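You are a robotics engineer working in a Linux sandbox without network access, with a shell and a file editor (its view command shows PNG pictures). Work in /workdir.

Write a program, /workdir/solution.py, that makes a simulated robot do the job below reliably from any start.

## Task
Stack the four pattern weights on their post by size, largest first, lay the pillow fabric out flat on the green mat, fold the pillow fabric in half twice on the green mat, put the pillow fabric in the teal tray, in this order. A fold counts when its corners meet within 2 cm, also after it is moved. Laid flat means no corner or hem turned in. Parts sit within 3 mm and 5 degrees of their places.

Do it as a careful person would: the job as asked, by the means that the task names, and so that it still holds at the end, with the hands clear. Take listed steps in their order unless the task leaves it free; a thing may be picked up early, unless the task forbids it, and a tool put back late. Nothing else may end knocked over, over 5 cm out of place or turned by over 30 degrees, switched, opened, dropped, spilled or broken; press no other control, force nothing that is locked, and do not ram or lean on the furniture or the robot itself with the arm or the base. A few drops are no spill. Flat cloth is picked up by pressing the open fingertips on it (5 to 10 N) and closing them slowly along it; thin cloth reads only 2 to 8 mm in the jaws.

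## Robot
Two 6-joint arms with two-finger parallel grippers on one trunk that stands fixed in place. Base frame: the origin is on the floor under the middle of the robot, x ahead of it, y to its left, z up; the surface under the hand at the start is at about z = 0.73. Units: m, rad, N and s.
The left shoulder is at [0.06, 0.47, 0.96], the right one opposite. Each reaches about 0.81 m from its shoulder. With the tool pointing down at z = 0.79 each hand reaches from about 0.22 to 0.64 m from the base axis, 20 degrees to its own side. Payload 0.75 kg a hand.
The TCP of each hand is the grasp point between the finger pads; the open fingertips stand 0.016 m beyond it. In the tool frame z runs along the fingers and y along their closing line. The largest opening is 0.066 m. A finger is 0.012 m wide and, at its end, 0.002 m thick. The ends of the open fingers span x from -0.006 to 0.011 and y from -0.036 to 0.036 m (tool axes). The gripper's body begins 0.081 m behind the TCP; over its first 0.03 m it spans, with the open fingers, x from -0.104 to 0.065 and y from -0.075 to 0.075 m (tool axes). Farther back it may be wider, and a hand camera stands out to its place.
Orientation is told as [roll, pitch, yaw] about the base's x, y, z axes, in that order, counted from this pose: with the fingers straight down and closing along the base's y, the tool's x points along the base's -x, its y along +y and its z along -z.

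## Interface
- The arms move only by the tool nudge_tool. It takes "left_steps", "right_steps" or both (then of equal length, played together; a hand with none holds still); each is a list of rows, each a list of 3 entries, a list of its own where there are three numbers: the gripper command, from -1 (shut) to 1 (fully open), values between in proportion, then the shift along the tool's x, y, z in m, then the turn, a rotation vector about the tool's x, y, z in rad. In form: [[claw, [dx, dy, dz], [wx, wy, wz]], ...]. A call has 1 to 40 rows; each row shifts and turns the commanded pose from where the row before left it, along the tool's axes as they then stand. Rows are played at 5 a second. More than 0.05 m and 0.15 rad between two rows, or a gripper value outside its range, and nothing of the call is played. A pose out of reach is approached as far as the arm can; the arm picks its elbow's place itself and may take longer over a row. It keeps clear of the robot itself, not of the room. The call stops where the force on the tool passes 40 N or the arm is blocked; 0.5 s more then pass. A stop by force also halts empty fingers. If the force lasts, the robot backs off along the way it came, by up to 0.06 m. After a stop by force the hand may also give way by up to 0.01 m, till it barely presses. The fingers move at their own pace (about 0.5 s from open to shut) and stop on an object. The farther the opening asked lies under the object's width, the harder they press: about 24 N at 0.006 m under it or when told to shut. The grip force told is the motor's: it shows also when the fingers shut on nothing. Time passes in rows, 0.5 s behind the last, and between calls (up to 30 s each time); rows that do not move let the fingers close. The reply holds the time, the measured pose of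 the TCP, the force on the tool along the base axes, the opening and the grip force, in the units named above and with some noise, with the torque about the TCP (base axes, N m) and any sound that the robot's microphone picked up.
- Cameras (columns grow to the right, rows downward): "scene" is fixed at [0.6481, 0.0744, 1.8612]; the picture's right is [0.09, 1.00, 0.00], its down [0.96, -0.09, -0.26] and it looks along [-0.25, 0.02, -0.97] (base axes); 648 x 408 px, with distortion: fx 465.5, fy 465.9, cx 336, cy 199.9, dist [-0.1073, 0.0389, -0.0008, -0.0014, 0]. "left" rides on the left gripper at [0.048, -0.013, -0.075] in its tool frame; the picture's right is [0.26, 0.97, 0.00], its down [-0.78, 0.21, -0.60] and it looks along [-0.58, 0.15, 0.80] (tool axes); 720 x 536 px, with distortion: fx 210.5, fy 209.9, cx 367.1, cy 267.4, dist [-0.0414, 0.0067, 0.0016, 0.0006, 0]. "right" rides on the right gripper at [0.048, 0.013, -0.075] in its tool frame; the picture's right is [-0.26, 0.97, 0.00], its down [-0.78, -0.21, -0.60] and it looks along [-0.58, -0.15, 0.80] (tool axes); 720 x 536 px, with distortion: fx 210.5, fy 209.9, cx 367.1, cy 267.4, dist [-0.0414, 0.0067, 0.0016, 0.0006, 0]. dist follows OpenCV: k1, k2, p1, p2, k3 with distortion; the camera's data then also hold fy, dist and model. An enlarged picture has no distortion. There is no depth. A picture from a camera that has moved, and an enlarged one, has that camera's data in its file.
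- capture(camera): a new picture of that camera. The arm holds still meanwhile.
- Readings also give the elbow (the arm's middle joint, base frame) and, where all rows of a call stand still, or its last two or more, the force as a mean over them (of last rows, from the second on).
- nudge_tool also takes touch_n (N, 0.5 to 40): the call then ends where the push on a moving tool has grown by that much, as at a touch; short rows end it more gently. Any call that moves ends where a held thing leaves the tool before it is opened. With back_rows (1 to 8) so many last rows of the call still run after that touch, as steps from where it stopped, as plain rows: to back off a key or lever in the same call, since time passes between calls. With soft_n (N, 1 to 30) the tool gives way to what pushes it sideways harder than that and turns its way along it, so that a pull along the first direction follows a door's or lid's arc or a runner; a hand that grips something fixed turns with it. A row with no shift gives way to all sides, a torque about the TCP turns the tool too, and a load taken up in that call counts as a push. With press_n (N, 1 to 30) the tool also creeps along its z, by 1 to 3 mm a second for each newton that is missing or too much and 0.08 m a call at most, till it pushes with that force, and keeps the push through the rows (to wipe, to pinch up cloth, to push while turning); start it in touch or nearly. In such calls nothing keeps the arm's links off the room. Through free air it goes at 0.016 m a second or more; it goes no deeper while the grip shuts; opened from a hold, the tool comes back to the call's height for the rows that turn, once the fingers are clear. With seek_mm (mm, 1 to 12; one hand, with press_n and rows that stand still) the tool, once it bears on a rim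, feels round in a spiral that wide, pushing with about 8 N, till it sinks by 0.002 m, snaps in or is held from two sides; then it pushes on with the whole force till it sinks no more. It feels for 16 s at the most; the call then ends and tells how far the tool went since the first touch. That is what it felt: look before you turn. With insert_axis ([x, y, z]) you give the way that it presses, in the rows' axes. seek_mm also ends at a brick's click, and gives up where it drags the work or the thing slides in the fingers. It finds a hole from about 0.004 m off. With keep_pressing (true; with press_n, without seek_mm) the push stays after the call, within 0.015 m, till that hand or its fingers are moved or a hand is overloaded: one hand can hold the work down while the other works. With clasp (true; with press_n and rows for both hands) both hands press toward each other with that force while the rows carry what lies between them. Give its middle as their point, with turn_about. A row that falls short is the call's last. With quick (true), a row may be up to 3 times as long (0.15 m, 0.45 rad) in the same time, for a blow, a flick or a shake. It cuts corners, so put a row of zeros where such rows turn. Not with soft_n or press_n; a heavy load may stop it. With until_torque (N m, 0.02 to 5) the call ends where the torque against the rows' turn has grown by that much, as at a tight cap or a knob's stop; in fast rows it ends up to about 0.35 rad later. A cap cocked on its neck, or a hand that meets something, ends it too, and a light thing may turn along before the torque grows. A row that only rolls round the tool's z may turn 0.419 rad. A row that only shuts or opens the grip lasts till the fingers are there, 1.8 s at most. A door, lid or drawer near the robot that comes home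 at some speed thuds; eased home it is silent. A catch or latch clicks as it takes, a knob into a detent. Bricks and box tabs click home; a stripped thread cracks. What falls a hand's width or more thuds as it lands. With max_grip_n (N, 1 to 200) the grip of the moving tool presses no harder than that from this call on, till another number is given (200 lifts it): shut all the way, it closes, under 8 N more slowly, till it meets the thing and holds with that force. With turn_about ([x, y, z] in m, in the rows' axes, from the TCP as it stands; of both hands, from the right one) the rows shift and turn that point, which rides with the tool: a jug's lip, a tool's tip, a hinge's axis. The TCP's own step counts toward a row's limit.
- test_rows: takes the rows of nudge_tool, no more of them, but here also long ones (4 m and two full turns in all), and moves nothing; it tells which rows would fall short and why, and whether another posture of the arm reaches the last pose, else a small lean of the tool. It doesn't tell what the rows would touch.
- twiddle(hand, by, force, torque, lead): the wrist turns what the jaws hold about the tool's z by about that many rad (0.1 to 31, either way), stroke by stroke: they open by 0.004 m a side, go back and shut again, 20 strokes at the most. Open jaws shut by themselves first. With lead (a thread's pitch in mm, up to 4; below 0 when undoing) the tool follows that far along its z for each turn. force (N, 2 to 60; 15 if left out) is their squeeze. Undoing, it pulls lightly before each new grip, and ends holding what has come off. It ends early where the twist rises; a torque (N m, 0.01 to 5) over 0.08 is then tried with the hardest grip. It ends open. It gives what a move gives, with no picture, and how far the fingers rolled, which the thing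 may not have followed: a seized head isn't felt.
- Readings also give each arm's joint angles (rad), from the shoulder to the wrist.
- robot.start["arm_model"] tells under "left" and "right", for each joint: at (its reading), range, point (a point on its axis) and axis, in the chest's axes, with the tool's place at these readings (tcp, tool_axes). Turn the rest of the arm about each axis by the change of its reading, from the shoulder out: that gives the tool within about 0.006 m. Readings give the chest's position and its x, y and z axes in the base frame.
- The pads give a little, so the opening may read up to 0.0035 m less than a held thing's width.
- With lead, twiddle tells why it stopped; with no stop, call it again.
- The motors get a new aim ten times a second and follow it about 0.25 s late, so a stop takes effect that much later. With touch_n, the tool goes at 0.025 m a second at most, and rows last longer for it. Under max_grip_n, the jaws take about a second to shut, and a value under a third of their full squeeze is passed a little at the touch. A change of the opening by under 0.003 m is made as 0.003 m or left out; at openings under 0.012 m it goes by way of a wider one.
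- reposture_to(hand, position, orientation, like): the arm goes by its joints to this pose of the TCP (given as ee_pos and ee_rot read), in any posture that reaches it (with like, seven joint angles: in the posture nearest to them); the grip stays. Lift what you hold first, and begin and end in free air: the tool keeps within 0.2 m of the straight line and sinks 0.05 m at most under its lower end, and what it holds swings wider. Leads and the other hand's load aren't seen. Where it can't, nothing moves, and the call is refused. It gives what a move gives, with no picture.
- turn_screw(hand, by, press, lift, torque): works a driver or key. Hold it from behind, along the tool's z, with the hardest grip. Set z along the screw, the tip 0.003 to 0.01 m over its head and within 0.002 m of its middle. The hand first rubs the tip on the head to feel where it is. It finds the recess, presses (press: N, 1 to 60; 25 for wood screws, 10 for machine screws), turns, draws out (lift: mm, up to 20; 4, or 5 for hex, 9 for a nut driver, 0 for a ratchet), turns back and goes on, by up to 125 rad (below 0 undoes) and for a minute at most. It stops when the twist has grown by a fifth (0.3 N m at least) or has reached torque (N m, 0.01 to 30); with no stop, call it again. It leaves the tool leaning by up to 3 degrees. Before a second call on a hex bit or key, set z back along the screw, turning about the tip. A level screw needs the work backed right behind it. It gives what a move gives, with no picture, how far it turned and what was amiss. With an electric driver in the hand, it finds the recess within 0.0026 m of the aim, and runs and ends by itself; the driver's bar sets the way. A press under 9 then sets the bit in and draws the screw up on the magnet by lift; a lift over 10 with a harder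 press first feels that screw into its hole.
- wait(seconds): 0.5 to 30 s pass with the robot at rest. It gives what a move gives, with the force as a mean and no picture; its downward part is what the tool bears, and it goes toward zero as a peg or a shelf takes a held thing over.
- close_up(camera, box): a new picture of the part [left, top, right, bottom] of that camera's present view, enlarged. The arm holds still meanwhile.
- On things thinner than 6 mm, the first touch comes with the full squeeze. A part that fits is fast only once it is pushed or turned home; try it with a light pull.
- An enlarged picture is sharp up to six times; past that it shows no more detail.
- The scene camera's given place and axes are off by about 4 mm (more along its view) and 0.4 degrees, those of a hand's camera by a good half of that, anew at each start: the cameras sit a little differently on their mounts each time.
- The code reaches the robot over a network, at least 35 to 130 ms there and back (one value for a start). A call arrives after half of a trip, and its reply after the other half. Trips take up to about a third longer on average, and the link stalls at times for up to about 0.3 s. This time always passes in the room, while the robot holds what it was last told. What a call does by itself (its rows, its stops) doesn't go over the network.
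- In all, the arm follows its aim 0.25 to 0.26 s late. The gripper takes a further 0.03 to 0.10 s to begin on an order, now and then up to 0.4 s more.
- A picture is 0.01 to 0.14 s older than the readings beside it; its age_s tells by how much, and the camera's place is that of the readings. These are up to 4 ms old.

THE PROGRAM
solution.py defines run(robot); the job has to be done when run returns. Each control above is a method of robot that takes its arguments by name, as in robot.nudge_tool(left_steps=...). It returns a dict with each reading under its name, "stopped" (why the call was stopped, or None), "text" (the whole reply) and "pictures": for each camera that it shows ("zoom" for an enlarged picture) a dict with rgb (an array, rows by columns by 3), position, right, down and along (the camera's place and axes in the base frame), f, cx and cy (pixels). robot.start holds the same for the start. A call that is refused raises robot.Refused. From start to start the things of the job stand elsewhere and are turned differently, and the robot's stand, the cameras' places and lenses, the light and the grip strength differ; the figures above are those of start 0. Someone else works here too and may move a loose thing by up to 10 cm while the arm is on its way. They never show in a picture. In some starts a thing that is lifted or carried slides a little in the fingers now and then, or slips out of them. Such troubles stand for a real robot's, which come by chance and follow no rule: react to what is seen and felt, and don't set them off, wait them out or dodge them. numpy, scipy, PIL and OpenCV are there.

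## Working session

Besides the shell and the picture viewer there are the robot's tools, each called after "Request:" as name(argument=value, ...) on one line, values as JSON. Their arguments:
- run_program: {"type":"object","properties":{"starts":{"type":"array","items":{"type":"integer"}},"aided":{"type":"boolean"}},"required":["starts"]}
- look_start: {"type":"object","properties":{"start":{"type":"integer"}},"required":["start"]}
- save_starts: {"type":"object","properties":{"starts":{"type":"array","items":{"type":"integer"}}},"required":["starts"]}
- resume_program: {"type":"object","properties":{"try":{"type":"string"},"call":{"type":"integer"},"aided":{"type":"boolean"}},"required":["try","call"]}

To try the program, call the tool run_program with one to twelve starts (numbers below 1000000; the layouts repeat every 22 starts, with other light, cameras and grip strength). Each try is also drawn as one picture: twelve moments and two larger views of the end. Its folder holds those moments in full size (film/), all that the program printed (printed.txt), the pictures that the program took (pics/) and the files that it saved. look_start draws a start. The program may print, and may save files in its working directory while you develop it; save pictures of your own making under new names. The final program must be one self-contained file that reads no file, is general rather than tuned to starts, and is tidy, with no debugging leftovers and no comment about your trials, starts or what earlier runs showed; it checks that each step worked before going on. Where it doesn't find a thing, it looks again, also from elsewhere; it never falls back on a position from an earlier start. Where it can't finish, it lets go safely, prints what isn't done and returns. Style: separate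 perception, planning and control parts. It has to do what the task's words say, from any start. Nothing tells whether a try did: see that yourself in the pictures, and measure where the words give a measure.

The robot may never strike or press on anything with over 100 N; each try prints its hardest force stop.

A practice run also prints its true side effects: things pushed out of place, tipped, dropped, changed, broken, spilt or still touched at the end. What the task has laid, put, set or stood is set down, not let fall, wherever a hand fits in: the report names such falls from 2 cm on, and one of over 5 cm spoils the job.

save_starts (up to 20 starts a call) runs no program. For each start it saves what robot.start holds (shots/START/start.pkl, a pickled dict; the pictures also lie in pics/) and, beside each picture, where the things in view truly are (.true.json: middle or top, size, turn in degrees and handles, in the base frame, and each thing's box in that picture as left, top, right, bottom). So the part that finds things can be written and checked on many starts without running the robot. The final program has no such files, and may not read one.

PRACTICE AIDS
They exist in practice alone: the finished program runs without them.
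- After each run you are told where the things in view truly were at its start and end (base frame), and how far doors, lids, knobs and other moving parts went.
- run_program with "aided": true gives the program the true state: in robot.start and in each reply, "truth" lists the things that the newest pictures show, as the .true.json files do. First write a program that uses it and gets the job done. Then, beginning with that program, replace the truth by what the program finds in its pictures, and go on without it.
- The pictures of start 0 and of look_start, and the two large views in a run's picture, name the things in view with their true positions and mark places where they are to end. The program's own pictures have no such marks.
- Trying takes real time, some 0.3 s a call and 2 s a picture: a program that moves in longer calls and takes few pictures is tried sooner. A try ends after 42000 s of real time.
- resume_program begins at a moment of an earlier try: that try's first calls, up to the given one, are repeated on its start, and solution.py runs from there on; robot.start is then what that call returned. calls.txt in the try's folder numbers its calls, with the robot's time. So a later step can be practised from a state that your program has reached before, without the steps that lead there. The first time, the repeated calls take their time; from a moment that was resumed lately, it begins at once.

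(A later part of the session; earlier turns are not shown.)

View /workdir/tmp/a.png

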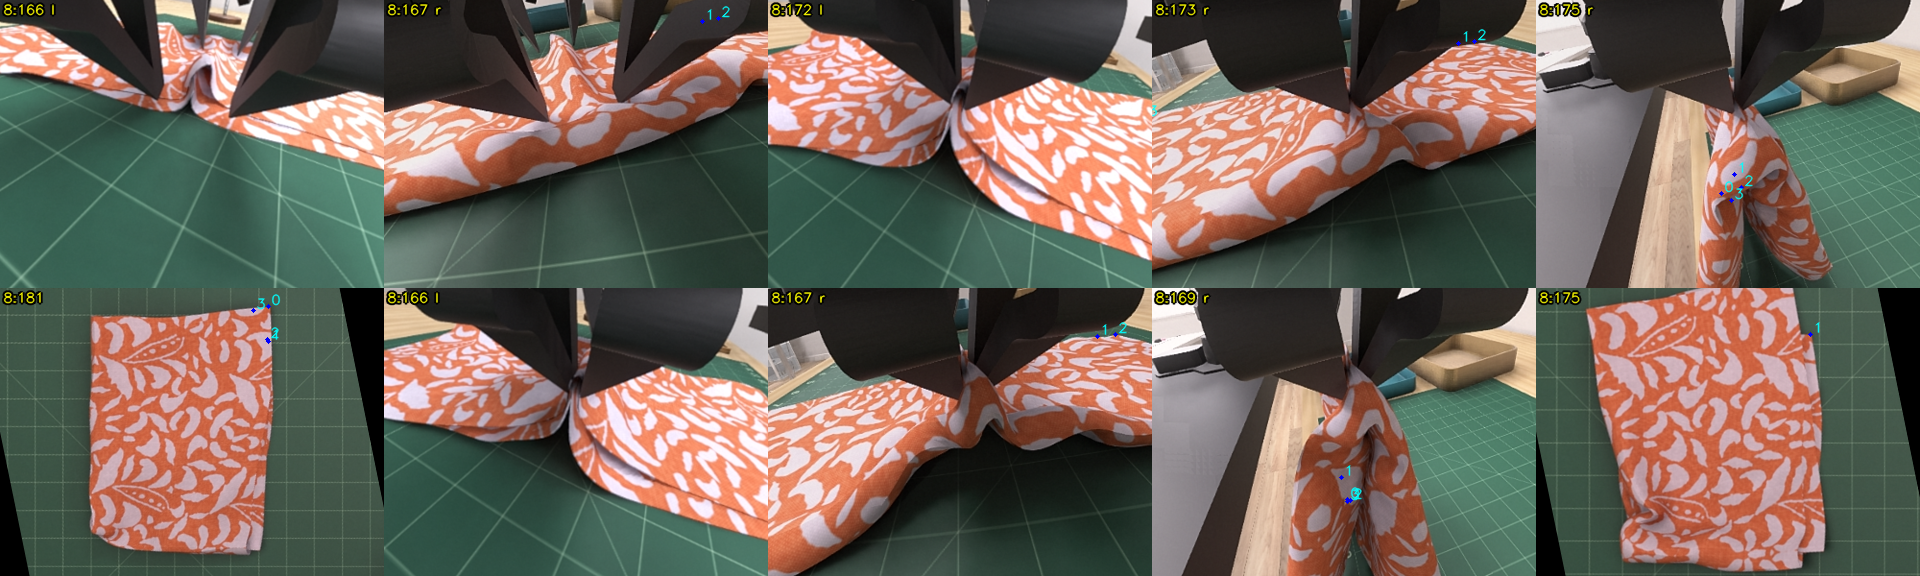

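```bash
cd /workdir; wc -l src/*; cat src/80_fold.py; cat e29.py
```

```text
  145 src/00_head.py
  195 src/10_view.py
  119 src/15_things.py
  200 src/20_fabric_view.py
  129 src/30_arm.py
   70 src/35_reach.py
   26 src/38_weight_plan.py
  192 src/40_fabric_plan.py
  177 src/50_rig.py
  130 src/55_hands.py
   58 src/60_calib.py
  140 src/65_weights.py
  229 src/75_fabric.py
   38 src/80_fold.py
 1848 total
def fold_in_half(rig, table, seen, fold, goal):
    """Lift the fabric by the line where it is to crease, so that its halves hang together, and trail it down on the mat."""
    grips = plan_crease(rig.arms, table, seen, fold)
    travel(rig, grips, PLEAT_WIDTH)
    press_down(rig, grips, fold.push)
    rig.set_jaws(dict.fromkeys(HANDS, FABRIC_GRIP), rows=6)
    if fold.mates == SECOND_FOLD.mates and KEEP.get('regrip'):
        log('PINCHED left', rig.opening('left'), rig.opening('right'))  #dev
        rig.move({hand: raised(grip, 0.003) for hand, grip in grips.items()}, speed=0.1)
        rig.move({hand: raised(grip, 0.016) for hand, grip in grips.items()}, speed=0.03, jaws=dict.fromkeys(HANDS, 0.036))
        [rig.hand_view(h) for h in HANDS]  #dev
        grips["left"] = shifted(grips["left"], KEEP['regrip'] * facing_of(grips["left"]))
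        rig.move({hand: raised(grip, 0.016) for hand, grip in grips.items()}, speed=0.1)
        press_down(rig, grips, 6.0)
        rig.set_jaws(dict.fromkeys(HANDS, FABRIC_GRIP), rows=5)
    rig.move({hand: raised(grip, 0.04) for hand, grip in grips.items()}, speed=0.1)
    for h in HANDS: log('PINCHED', h, rig.opening(h)); rig.hand_view(h)  #dev
    paths = plan_trail(grips, goal, fold.drop)
    rig.move({hand: path[:2] for hand, path in paths.items()}, speed=0.12, rest=3)
    cg('hang'); rig.hand_view('right')  #dev
    rig.move({hand: path[2:] for hand, path in paths.items()}, speed=0.12, rest=1)
    cg('down')  #dev
    unscoop(rig, HANDS, goal.axes[:, 0], 0.04)


def put_in_tray(rig, table, seen):
    """Take the packet by its crease and draw it over the tray's near wall, so that its layers stay lying on each other."""
    tray = table.vessels["teal tray"].outline
    way = tray.axes[:, 1]
    scoop(rig, table, seen.rim_toward(way), -way)
    wall, axes = -tray.size[1] / 2, hand_axes(tray.axes[:, 0])
    rig.move({"left": [Pose(above(tray.place((0.0, wall + past)), height), axes) for past, height in (
        (-0.04, 0.075), (0.03, 0.065), (0.08, 0.025), (0.13, 0.022))]}, speed=0.08)
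    rig.hand_view('left'); cg('rim')  #dev
    rig.move({"left": [Pose(above(tray.place((0.0, wall + past)), height), axes) for past, height in (
        (0.205, 0.02), (0.21, 0.013))]}, speed=0.08, rest=1)
    rig.hand_view('left'); cg('in'); where(rig, 'left')  #dev
    unscoop(rig, ["left"], way, 0.026)
def again(rig,table,tag):
    park(rig); seen=look_at_fabric(rig,table); cg(tag); return seen
def folds(rig,table,seen):
    if seen.area>0.1:
        for _ in range(2):
            gaps(); line=max(seen.DIAGONALS,key=seen.shortfall)
            if seen.shortfall(line)<0.009: break
            stroke(rig,table,plan_stretch(seen,line)); park(rig); seen=look_at_fabric(rig,table)
        gaps(); KEEP['figure']=np.mean([seen.corner_print(k) for k in range(4)],0); spot=plan_spot(table)
        fold_in_half(rig,table,seen,FIRST_FOLD,Rectangle(spot.place((0.06,0)),None,0.)); seen=again(rig,table,'F1')
    if seen.box.size[1]>0.3:
        swivel(rig,plan_strip_turn(rig.arms,table,seen.box),STROKING_JAWS); seen=again(rig,table,'SW')
    if seen.area>0.055:
        fold_in_half(rig,table,seen,SECOND_FOLD._replace(**V),Rectangle(np.array([0.545,0.]),None,0.)); seen=again(rig,table,'F2')
    if seen.area>0.042 or KEEP.get('stop'): return
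    survey(rig,table); tray=table.vessels['teal tray'].outline
    if seen.box.size[0]>seen.box.size[1]:
        swivel(rig,plan_packet_turn(rig.arms,table,seen.box._replace(yaw=seen.box.yaw-np.pi/2),tray._replace(middle=tray.place((0,-0.31)))),FULL_OPENING); seen=again(rig,table,'SW2')
    put_in_tray(rig,table,seen); seen=again(rig,table,'END')
def main(robot):
    rig,table=resumed(robot); log('NOTE',V); KEEP.update({k:V.pop(k,0) for k in ('stop','regrip')}); globals().update(V.pop('G',{})); folds(rig,table,look_at_fabric(rig,table))
```

```bash
cd /workdir; cat src/40_fabric_plan.py
```

```text
# How far inside the rim the fingertips are set down, how wide they open, and the angle from a tip's
# middle line to the pleat that they raise.
Bite = namedtuple("Bite", "margin opening slant")
HEAP_BITE = Bite(0.008, 0.05, 0.0)
# Where a hand has a corner, along and across the corner's middle line, and how it is turned from that line.
Grip = namedtuple("Grip", "offset skew")
HANGING_GRIP = Grip(np.array([0.022, 0.0]), 0.0)
# The corners of the silhouette that a fold brings together, how far from the crease's ends the left and the
# right hand pinch it, how far they lean apart, how hard they press, and how far the fabric hangs from them.
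Fold = namedtuple("Fold", "mates insets lean push drop")
FIRST_FOLD = Fold(((0, 1), (3, 2)), (0.014, 0.014), 0.15, 11.0, (FABRIC_SIZE[0] - PLEAT_WIDTH) / 2 + 0.005)
SECOND_FOLD = Fold(((3, 2),), (0.016, 0.038), 0.6, 16.0, (FABRIC_SIZE[1] - PLEAT_WIDTH) / 2 + 0.009)
TURNED_STRIP = Rectangle(np.array([0.48, -0.005]), None, -1.4)


def hem_bite(hand, way):
    """The bite that gathers the end of a hem which both hands will hold, and will lay down going ahead (1) or back (-1)."""
    return Bite(0.01, PLEAT_WIDTH, -way * SIDE[hand] * np.pi / 4)


def plan_pinch(arm, table, place, facing, opening, twist, lean=(0, 0)):
    """The pose that sets both fingertips on the fabric about a place, and what it costs."""
    pose, cost = hand_pose(arm, above(place, table.floor_at(place)), facing, table.obstacles, opening, twist,
                           level=True, inside=table.vessels.get(table.vessel_at(place)), lean=lean)
    return raised(pose, 0.001 + 0.004 * abs(pose.axes[2, 0])), cost


def plan_bite(arm, table, tip, bite, swing=0.0):
    """The pose in which to pinch a tip that will then be turned by some angle, and what it costs."""
    edges = heading(bearing(tip.inward) + np.array([-np.pi / 4, np.pi / 4]))
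    outward = bearing(arm.outward(tip.place))
    facing = heading(outward + min((wrapped(bearing(tip.inward) + bite.slant + half - outward) for half in (0, np.pi)),
                                   key=lambda twist: max(1.3 * abs(twist), abs(twist + swing))))
    for freedom in (1.5, 0.2):
        place = tip.place + (bite.margin + bite.opening / 2 * np.abs(edges @ leftward(facing))) @ edges
        pose, cost = plan_pinch(arm, table, place, facing, bite.opening, freedom)
        facing = facing_of(pose)
    return pose, cost


def grip_on(corner, pose):
    return Grip(np.array([corner.inward, leftward(corner.inward)]) @ (pose.point[:2] - corner.place),
                bearing(facing_of(pose)) - bearing(corner.inward))


def plan_release(arm, table, grip, corner):
    """The pose in which a hand has a held corner in a given place."""
    place = corner.place + grip.offset @ [corner.inward, leftward(corner.inward)]
    return plan_pinch(arm, table, place, heading(bearing(corner.inward) + grip.skew), PLEAT_WIDTH, 0.8)[0]


def plan_scoop(arm, table, edge, inward):
    """The pose with one fingertip on the mat before an edge of the packet and one on its four layers, and what it costs."""
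    opening = SCOOP_BITE + SCOOP_RUN_UP
    facing = leftward(inward) * np.copysign(1, leftward(inward) @ arm.outward(edge))
    pose, cost = plan_pinch(arm, table, edge + (SCOOP_BITE - opening / 2) * inward, facing, opening, 0.0)
    tilt = turn(-4 * LAYER / opening * np.r_[leftward(inward), 0])
    return Pose(pose.point + 2 * LAYER * UP, tilt @ pose.axes), cost


def plan_heap_grip(arms, table, seen, tried):
    """The hand and the place on its rim by which to lift a heap of fabric, away from places tried in vain.

    In a vessel the fingers have most room at the middle of a side."""
    tips, vessel = seen.corners() + seen.tips(), table.vessels.get(table.vessel_at(seen.middle))
    if vessel:
        floor = vessel.outline.grown(-0.012)
        tips = [Tip(floor.place(side * floor.size / 2 + aside * leftward(side)), -floor.axes @ side, np.pi + 3 * abs(aside))
                for side, aside in product(heading(np.arange(4) * np.pi / 2), (-0.035, -0.012, 0.012, 0.035))]

    def cost(option):
        hand, tip = option
        return (0.03 * plan_bite(arms[hand], table, tip, HEAP_BITE)[1] + 0.5 * abs(tip.angle - np.pi / 2)
                + 2 * abs(table.mat.local(tip.place)[1]) + 0.8 * tip.place[0]
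                + 0.2 * sum(length(tip.place - place) < 0.015 for place in tried))

    return min(product(HANDS, tips), key=cost)


def plan_spot(table):
    """Where the flat fabric is to lie: on the mat, near the robot, and clear of what stands around."""
    mat, obstacles = table.mat, table.obstacles
    edge = np.linspace(-0.5, 0.5, 12)
    rim = np.array([part for t in edge for part in ((t, -0.5), (t, 0.5), (0.5, t))]) * FABRIC_SIZE

    def cost(spot):
        free = clearance(obstacles, above(spot.place(rim))).min()
        elbow_room = clearance([thing for thing in obstacles if thing.height > 0.02], above(spot.corners))
        return (30 * max(0.015 - free, 0) + 30 * max(0.015 - mat.depth(spot.corners).min(), 0)
                + 30 * np.sum(np.maximum(0.09 - elbow_room, 0) ** 2) + abs(spot.middle[0] - 0.46) + 3 * spot.yaw ** 2
                + 0.5 * abs(mat.local(spot.middle)[1]))

    return min((Rectangle(mat.place((x, y)), FABRIC_SIZE, mat.yaw + yaw) for x, y, yaw in product(
        np.arange(-0.04, 0.041, 0.01), np.arange(-0.05, 0.051, 0.005), np.arange(-0.2, 0.21, 0.04))), key=cost)


def next_corner(arm, table, seen, bite, held, loosed):
    """The corner that shares a long hem with a held one, once the fabric has been trailed away from the robot
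    by that corner and by another point; None if it is hidden. It trails on that point's side."""
    tips = [tip for tip in seen.tips() if tip.angle < 2.1 and tip.place[0] < seen.rim[:, 0].min() + 0.08
            and length(tip.place - held[:2]) > length(tip.place - loosed[:2]) - 0.02
            and plan_bite(arm, table, tip, bite)[1] < 10]
    return min(tips, key=lambda tip: abs(length(above(tip.place) - held) - HEM_SPAN - 0.03), default=None)


def plan_stretch(seen, line):
    """The strokes, by hand, that draw the fabric taut between a right and a left corner."""
    right, left = (seen.corners()[index] for index in line)
    pull = unit(left.place - right.place) * np.clip(seen.shortfall(line) / 2 + 0.004, 0.005, 0.04)
    return {hand: (corner.place + 0.035 * corner.inward, SIDE[hand] * pull) for hand, corner in zip(HANDS, (left, right))}


def plan_stroke(arm, table, place, shift):
    """The pose in which shut fingertips begin a stroke, and what it costs."""
    floor, inside = table.floor_at(place), table.vessels.get(table.vessel_at(place))
    pose, cost = max((hand_pose(arm, above(end, floor), None, table.obstacles, STROKING_JAWS, 1.5, inside=inside)
                      for end in (place, place + shift)), key=lambda option: option[1])
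    return Pose(above(place, floor + 0.002), pose.axes), cost


def stages(start, goal):
    """The ways that a thing lies while it is turned and shifted from a start to a goal."""
    return [Rectangle(start.middle + share * (goal.middle - start.middle), None, start.yaw + share * (goal.yaw - start.yaw))
            for share in np.linspace(0, 1, 10)]


def plan_strip_turn(arms, table, strip):
    """The poses through which shut fingertips near its two ends turn the strip till it points away from the robot."""
    paths = {hand: [] for hand in HANDS}
    for (index, stage), hand in product(enumerate(stages(strip, TURNED_STRIP)), HANDS):
        place = stage.place((-0.015, SIDE[hand] * (0.15 + 0.0004 * index) - 0.01))
        pose, _ = hand_pose(arms[hand], above(place, 0.002), heading(stage.yaw + 0.75 - 0.75 * SIDE[hand]), table.obstacles,
                            STROKING_JAWS, lean=0.3 * arms[hand].outward(place))
        paths[hand].append(raised(pose, 0.005 * length(pose.axes[2, :2])))
    return paths


def plan_packet_turn(arms, table, packet, goal):
    """The poses through which the left hand's open fingertips turn the packet."""
    return {"left": [plan_pinch(arms["left"], table, stage.middle, heading(stage.yaw), FULL_OPENING, 0.0)[0]
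                     for stage in stages(packet, goal)]}


def plan_crease(arms, table, seen, fold):
    """The poses that pinch the fabric near both ends of the line about which its corners fold onto each other best."""
    places = np.array([corner.place for corner in seen.corners()])[np.array(fold.mates)]
    middle = places.mean((0, 1))
    along = heading(np.angle(-np.prod((places - middle) @ [1, 1j], axis=1).sum()) / 2 + np.pi / 2)
    line = [place for place in middle + np.arange(-0.3, 0.3, 0.001)[:, None] * along if seen.depth(place) > 0]
    ends = {"left": line[-1], "right": line[0]}
    return {hand: plan_pinch(arms[hand], table, ends[hand] - SIDE[hand] * inset * along, -SIDE[hand] * along, PLEAT_WIDTH, 0.0,
                             -SIDE[hand] * fold.lean * along)[0] for hand, inset in zip(HANDS, fold.insets)}


def plan_trail(grips, goal, drop):
    """The poses through which two hands lift the fabric by its crease, and lay it down with the crease across a goal."""
    crease = grips["left"].point - grips["right"].point
    swing = turn((goal.yaw - bearing(-leftward(crease[:2]))) * UP)
    stations = [held_across(goal, -short, length(crease) - 0.002, height) for short, height in (
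        (drop + 0.04, drop + 0.02), (drop + 0.03, drop + 0.006), (drop - 0.04, drop - 0.025), (0.03, 0.025), (0.0, 0.006))]
    return {hand: [raised(grip, drop + 0.03)] + [Pose(station[hand], swing @ grip.axes) for station in stations]
            for hand, grip in grips.items()}


def held_across(spot, ahead, span, height):
    """Both hands' points when they hold an edge across a spot, some way ahead of its middle."""
    return {hand: above(spot.place((ahead, SIDE[hand] * span / 2)), height) for hand in HANDS}


def landing(drop, height):
    """For fabric that hangs down by a drop: how far short of its place and how high the held edge
    goes on the way down, so that the rest trails out behind it."""
    return [(drop + 0.05, drop + 0.04), (drop + 0.05, drop + 0.015), (0.78 * drop, 0.78 * drop),
            (0.03, 0.02 + height), (0.0, height)]


def plan_carry(arms, table, facings, stations):
    """Each holding hand's poses through stations, which tell the fingertips' points by hand.

    Two hands that hold the fabric up lean away from each other, so that they keep clear of it."""
    paths = {hand: [] for hand in stations[0]}
    for station in stations:
        middle = np.mean(list(station.values()), axis=0)
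        for hand, point in station.items():
            lean = unit((middle - point)[:2]) * max(point[2] - TABLE_Z, 1.2 - 7 * length((middle - point)[:2]))
            outward = bearing(arms[hand].outward(point))
            facing = heading(outward + np.clip(wrapped(bearing(facings[hand]) - outward), -2.4, 2.4))
            paths[hand].append(hand_pose(arms[hand], point, facing, table.obstacles, 0.03, 0.3, lean=lean,
                                         inside=table.vessels.get(table.vessel_at(point)))[0])
    return paths
```

```bash
cd /workdir; cat src/00_head.py src/20_fabric_view.py
```

```text
"""Stack the pattern weights on their post, then spread, fold and put away the pillow fabric.

Parts, in order: geometry, perception (pictures to places), planning (places to
hand poses), control (hand poses to robot calls) and the job that ties them up.

All places are told in the base frame as pinned to the cutting mat: its inch grid
is the target against which the scene camera and both arms are calibrated.
"""
import re
from collections import namedtuple
from itertools import product

import cv2
import numpy as np
from scipy import ndimage
from scipy.interpolate import interp1d
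from scipy.optimize import least_squares
from scipy.spatial.transform import Rotation

HANDS = ("left", "right")
OTHER = {"left": "right", "right": "left"}
SIDE = {"left": 1.0, "right": -1.0}
TABLE_Z = 0.73
GRID_PITCH = 0.0254
MAT_SIZE = np.array([0.42, 0.52])
FULL_OPENING = 0.066
FINGERTIP = np.array([0.003, 0.0, 0.0155])  # from the TCP, in tool axes
FABRIC_SIZE = np.array([0.31, 0.435])
WEIGHT_DIAMETERS = (0.058, 0.050, 0.042, 0.034)
WEIGHT_THICKNESS = 0.014
WEIGHT_HOLE = 0.011
WEIGHT_UNDER_TIPS = 0.0025  # how far a held weight stands out below the fingertips
POST_BASE_DIAMETER = 0.09
POST_BASE_HEIGHT = 0.012
POST_HEIGHT = 0.084
TRAVEL_HEIGHT = 0.125
PINCH_PUSH = 9.0
SCOOP_PUSH = 17.0
FABRIC_GRIP = 0.002  # the opening that holds the fabric without creasing it for good
AIR_GRIP = 0.0008  # the opening that holds a single corner
STROKING_JAWS = 0.006
PLEAT_WIDTH = 0.048  # how much of a hem a pinch gathers
HEM_SPAN = 0.35  # between two hands that hold a long hem taut by its gathered ends
SCOOP_RUN_UP = 0.008  # how far outside a hem the outer finger is set down
SCOOP_BITE = 0.038
LAYER = 0.001
TOOL_DOWN = np.diag([-1.0, 1.0, -1.0])
UP = np.array([0.0, 0.0, 1.0])


class StepFailed(Exception):
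    """A step of the job cannot be completed."""


class Mishap(Exception):
    """The fabric has not gone as meant, and has to be taken up afresh."""


# ======================================================================== geometry

Pose = namedtuple("Pose", "point axes")


def turn(vector):
    """Rotation matrix of a rotation vector."""
    return cv2.Rodrigues(np.asarray(vector, float))[0]


def turn_vector(matrix):
    return Rotation.from_matrix(matrix).as_rotvec()


def length(vectors):
    return np.linalg.norm(vectors, axis=-1)


def unit(vectors):
    return np.asarray(vectors) / np.maximum(length(vectors), 1e-9)[..., None]


def bearing(vector):
    return float(np.arctan2(vector[1], vector[0]))


def wrapped(angle):
    return (angle + np.pi) % (2 * np.pi) - np.pi


def heading(angle):
    return np.stack([np.cos(angle), np.sin(angle)], -1)


def leftward(vector):
    """A plane vector turned by a quarter turn."""
    return np.array([-vector[1], vector[0]])


def above(places, height=0.0):
    """Points at a height over the table."""
    places = np.asarray(places, float)[..., :2]
    return np.concatenate([places, np.full_like(places[..., :1], TABLE_Z + height)], -1)


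def blend(first, second, share):
    swing = turn_vector(first.axes.T @ second.axes)
    return Pose(first.point + share * (second.point - first.point), first.axes @ turn(share * swing))


class Rectangle(namedtuple("Rectangle", "middle size yaw")):
    """A rectangle on the table; its first axis is the one nearer to the base's x."""

    @classmethod
    def around(cls, places):
        middle, size, degrees = cv2.minAreaRect(np.float32(places[:, :2] * 1000))
        quarters = round(degrees / 90)
        size = size[::-1] if quarters % 2 else size
        return cls(np.array(middle) / 1000, np.array(size) / 1000, np.radians(degrees - 90 * quarters))

    @property
    def axes(self):
        return np.array([heading(self.yaw), leftward(heading(self.yaw))]).T

    @property
    def corners(self):
        return self.place(np.array([[-1, -1], [1, -1], [1, 1], [-1, 1]]) * self.size / 2)

    @property
    def diagonals(self):
        """The directions in which the corners point."""
        return heading(self.yaw + np.pi / 4 * np.array([-3, -1, 1, 3]))

    def grown(self, margin):
        return self._replace(size=self.size + 2 * margin)

    def place(self, local):
        return self.middle + np.asarray(local) @ self.axes.T

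    def local(self, places):
        return (np.asarray(places)[..., :2] - self.middle) @ self.axes

    def depth(self, places):
        """How far places lie inside the outline; negative outside."""
        return (self.size / 2 - np.abs(self.local(places))).min(-1)


def tint(rgb):
    """How far colours lie from green toward magenta: about 0 for grey, and the same in light and shade."""
    light = np.log(cv2.GaussianBlur(np.float32(rgb), (0, 0), 1.0) + 12)
    return light @ np.float32([1, -2, 1])


def orange_coloured(rgb):
    hue, saturation, _ = hue_saturation_value(rgb)
    return (hue > 5) & (hue < 28) & (saturation > 0.4) & (tint(rgb) > 0.13)


def print_of(rgb):
    """The print's figure: high on its lavender leaves, low on its orange ground."""
    light = np.log(np.float32(rgb) + 12)
    return cv2.GaussianBlur(light[..., 2] - light[..., 0], (0, 0), 1.5)


def fabric_patches(top):
    """The parts of a map that show the orange and lavender print, largest first."""
    _, saturation, value = hue_saturation_value(top.rgb)
    tints, orange = tint(top.rgb), orange_coloured(top.rgb)
    if top.area(orange) < 2e-4:
        return []
    bright = value > 0.4 * np.median(value[orange])
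    printed = (tints > np.median(tints[orange]) - 0.27) & (bright | (saturation > 0.35))
    printed &= cv2.dilate(np.uint8(orange & bright), top.disc(0.036)) > 0
    return top.patches(top.opened(top.closed(printed, 0.003), 0.003), 4e-4)


Tip = namedtuple("Tip", "place inward angle")


def hem_corners(right, left, way):
    """The corners at the ends of a far (1) or a near (-1) hem, by the hand on their side."""
    across = unit(left - right)
    return {hand: Tip(place, unit(way * leftward(across) - SIDE[hand] * across), np.pi / 2)
            for hand, place in (("right", right), ("left", left))}


class Silhouette:
    """The fabric's outline on the table."""

    SPACING = 0.002
    HEMS = {-1: (0, 3), 1: (1, 2)}  # the near and the far one, as lines from a right corner to a left one
    DIAGONALS = ((0, 2), (1, 3))
    OPEN_CORNER = 0.026  # the most bluntness that an open corner shows

    def __init__(self, top, patch):
        self.top = top
        self.area = top.area(patch)
        self.middle = top.places[patch].mean(0)
        rim = ndimage.gaussian_filter1d(top.outline(patch), 1.5, axis=0, mode="wrap")
        run = np.r_[0, np.cumsum(length(np.diff(rim, axis=0)))]
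        self.rim = np.stack([np.interp(np.arange(0, run[-1], self.SPACING), run, part) for part in rim.T], -1)
        self.box = Rectangle.around(self.rim)

    def depth(self, place):
        """How far a place lies inside the outline; negative outside."""
        return cv2.pointPolygonTest(np.float32(self.rim), (float(place[0]), float(place[1])), True)

    def stretch(self, place, distance):
        """The rim from a place on for some way: anticlockwise, or back if the distance is negative."""
        steps = np.arange(int(abs(distance) / self.SPACING) + 1) * int(np.sign(distance))
        return self.rim[(np.argmin(length(self.rim - place)) + steps) % len(self.rim)]

    def tip_at(self, place):
        ahead, behind = (unit(self.stretch(place, way)[-1] - place) for way in (0.045, -0.045))
        angle = (bearing(behind) - bearing(ahead)) % (2 * np.pi)
        return Tip(place, heading(bearing(ahead) + angle / 2), angle)

    def tip_toward(self, direction):
        return self.tip_at(self.rim[np.argmax(self.rim @ direction)])

    def tips(self):
        """The outline's pointed places, anticlockwise."""
        angles = np.array([self.tip_at(place).angle for place in self.rim])
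        sharpest = angles == ndimage.minimum_filter1d(angles, 31, mode="wrap")
        return [self.tip_at(place) for place in self.rim[sharpest & (angles < 2.3)]]

    def corners(self):
        """The four outermost tips: near right, far right, far left, near left."""
        return [self.tip_toward(outward) for outward in self.box.diagonals]

    def nearest(self, place):
        return self.rim[np.argmin(length(self.rim - place[:2]))]

    def rim_toward(self, direction):
        """Where a line from the middle leaves the outline."""
        return self.rim[np.argmax(unit(self.rim - self.middle) @ direction)]

    def hem(self, way):
        """The corners of the far (1) or the near (-1) hem, by the hand on their side."""
        return hem_corners(*(self.corners()[index].place for index in self.HEMS[way]), way)

    def bluntness(self, place, outward):
        """How broad a corner's very end is: a corner that is turned in or under ends in a straight edge."""
        end = self.rim[length(self.rim - place) < 0.05] - place
        ways = heading(bearing(outward) + np.linspace(-0.2, 0.2, 5))
        return max(np.ptp(end[end @ way > (end @ way).max() - 0.003] @ leftward(way)) for way in ways)

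    def corner_print(self, index):
        """The print in a corner by the millimetre, from 4 mm inside its hems on; rows run along the long one."""
        hems = [self.stretch(self.corners()[index].place, way * (-1) ** index)[12:] for way in (-0.07, 0.07)]
        axes = np.array([unit(hem[-1] - hem[0]) for hem in hems])
        normals = leftward(axes.T).T
        meeting = np.linalg.lstsq(normals, np.sum(normals * np.mean(hems, axis=1), axis=1), rcond=None)[0]
        return print_of(self.top.sample(meeting + 0.001 * np.moveaxis(np.mgrid[4:50, 4:50], 0, -1) @ axes))

    def open_corners(self):
        """Which corners lie open. The print is mirrored, so an open corner shows the same figure as another."""
        prints = [self.corner_print(index) for index in range(4)]
        likeness = [max(cv2.matchTemplate(other, own[3:-3, 3:-3], cv2.TM_CCOEFF_NORMED).max()
                        for other in prints if other is not own) for own in prints]
        bluntness = [self.bluntness(corner.place, outward) for corner, outward in zip(self.corners(), self.box.diagonals)]
        return (np.array(likeness) > 0.55) & (np.array(bluntness) < self.OPEN_CORNER)

    def shortfall(self, line):
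        """By how much two corners lie nearer to each other than on the flat fabric."""
        flat, corners = Rectangle(self.middle, FABRIC_SIZE, 0.0).corners, self.corners()
        return length(flat[line[0]] - flat[line[1]]) - length(corners[line[0]].place - corners[line[1]].place)

    def disorder(self, way):
        """Zero for a far (1) or near (-1) hem that lies at full length with open corners, and more the worse it lies."""
        line = self.HEMS[way]
        return 0.03 * np.sum(~self.open_corners()[list(line)]) + max(self.shortfall(line) - 0.02, 0)

    def deepest_dent(self):
        """How far the rim falls back behind the straight lines from corner to corner."""
        places = np.array([corner.place for corner in self.corners()])
        return max(-self.depth(place) for place in np.linspace(places, np.roll(places, 1, axis=0), 30).reshape(-1, 2))

    def is_spread(self):
        return self.area > 0.09 and min(map(self.shortfall, self.HEMS.values())) < 0.075

    def is_flat(self):
        return (self.area > 0.972 * FABRIC_SIZE.prod() and self.open_corners().all() and self.deepest_dent() < 0.017
                and max(self.shortfall((index - 1, index)) for index in range(4)) < 0.02)


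def tip_near(view, tip, spread=0.022):
    """A tip of the fabric as a closer picture shows it, and whether it lies open; as it was, if it is not to be seen."""
    top = TopView(view, tip.place, 0.13, 0.001, 0.002)
    for patch in fabric_patches(top)[:1]:
        seen = Silhouette(top, patch)
        near = seen.rim[length(seen.rim - tip.place) < spread]
        if len(near):
            place = near[np.argmin(near @ tip.inward)]
            log('blunt', seen.bluntness(place, -tip.inward))  #dev
            return tip._replace(place=place), seen.bluntness(place, -tip.inward) < seen.OPEN_CORNER
    return tip, False


def upper_corner(top, figure, corner):
    """Where the uppermost layer ends near a corner of the folded fabric, whose long hems run across the table,
    by the figure that the print shows in a corner; None if that figure is not there."""
    edges = sorted(bearing(corner.inward) + np.array([-np.pi / 4, np.pi / 4]), key=lambda edge: abs(np.cos(edge)))
    matches = []
    for skew in np.linspace(-0.3, 0.3, 11):
        places = corner.place + 0.001 * np.moveaxis(np.mgrid[-12:95, -12:95], 0, -1) @ heading(edges + skew)
        scores = cv2.matchTemplate(print_of(top.sample(places))[4:, 4:], figure, cv2.TM_CCOEFF_NORMED)
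        matches.append((scores.max(), places[np.unravel_index(np.argmax(scores), scores.shape)]))
    score, place = max(matches, key=lambda match: match[0])
    log('NOTE ncc', round(float(score), 2), top_error(place))  #dev
    return place if score > 0.65 else None


def fabric_extent(view):
    """A rectangle around the fabric, wherever it is on the table; None if it is not to be seen."""
    top = TopView(view, (0.5, 0.0), 0.75, 0.002, 0.02)
    patches = [patch for patch in fabric_patches(top) if top.area(patch) > 0.004]
    return Rectangle.around(top.outline(patches[0])) if patches else None


# The lowest point of hanging fabric, and the bearing along which the fabric lies flat just above it.
HangingTip = namedtuple("HangingTip", "point plane")


def hanging_tip(views, region, heights):
    """The lowest tip of fabric that hangs over a region, between two heights, as all the pictures
    allow it; None if none hangs there."""
    step = 0.003
    local = np.array(list(product(*(np.arange(-half, half + step / 2, step) for half in region.size / 2))))
    points = np.array([above(region.place(local), height) for height in np.arange(*heights, step)])
    masks = [cv2.erode(cv2.dilate(255 * np.uint8(orange_coloured(view.rgb)), np.ones((13, 13))), np.ones((9, 9)))
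             for view in views]
    filled = np.all([view.sample(points, mask) > 127 for view, mask in zip(views, masks)], axis=0)
    levels = np.nonzero(filled.any(1))[0]
    levels = max(np.split(levels, 1 + np.nonzero(np.diff(levels) * step > 0.025)[0]), key=len)
    if len(levels) * step < 0.015:
        return None
    lowest, body = points[levels[0]][filled[levels[0]]][0], points[filled]
    end = body[(length(body - lowest) < 0.05) & (body[:, 2] < lowest[2] + 0.023), :2]
    middle = body[length(body - lowest) < 0.025, :2].mean(0)
    sights = np.array([bearing(middle - view.pose.point[:2]) for view in views])
    widths = np.ptp(end @ leftward(heading(sights).T), axis=0)
    planes = np.linspace(0, np.pi, 36, endpoint=False)
    misfit = length(0.004 + 0.044 * np.abs(np.sin(planes[:, None] - sights)) - widths)
    return HangingTip(np.r_[middle, lowest[2]], planes[np.argmin(misfit)])
```

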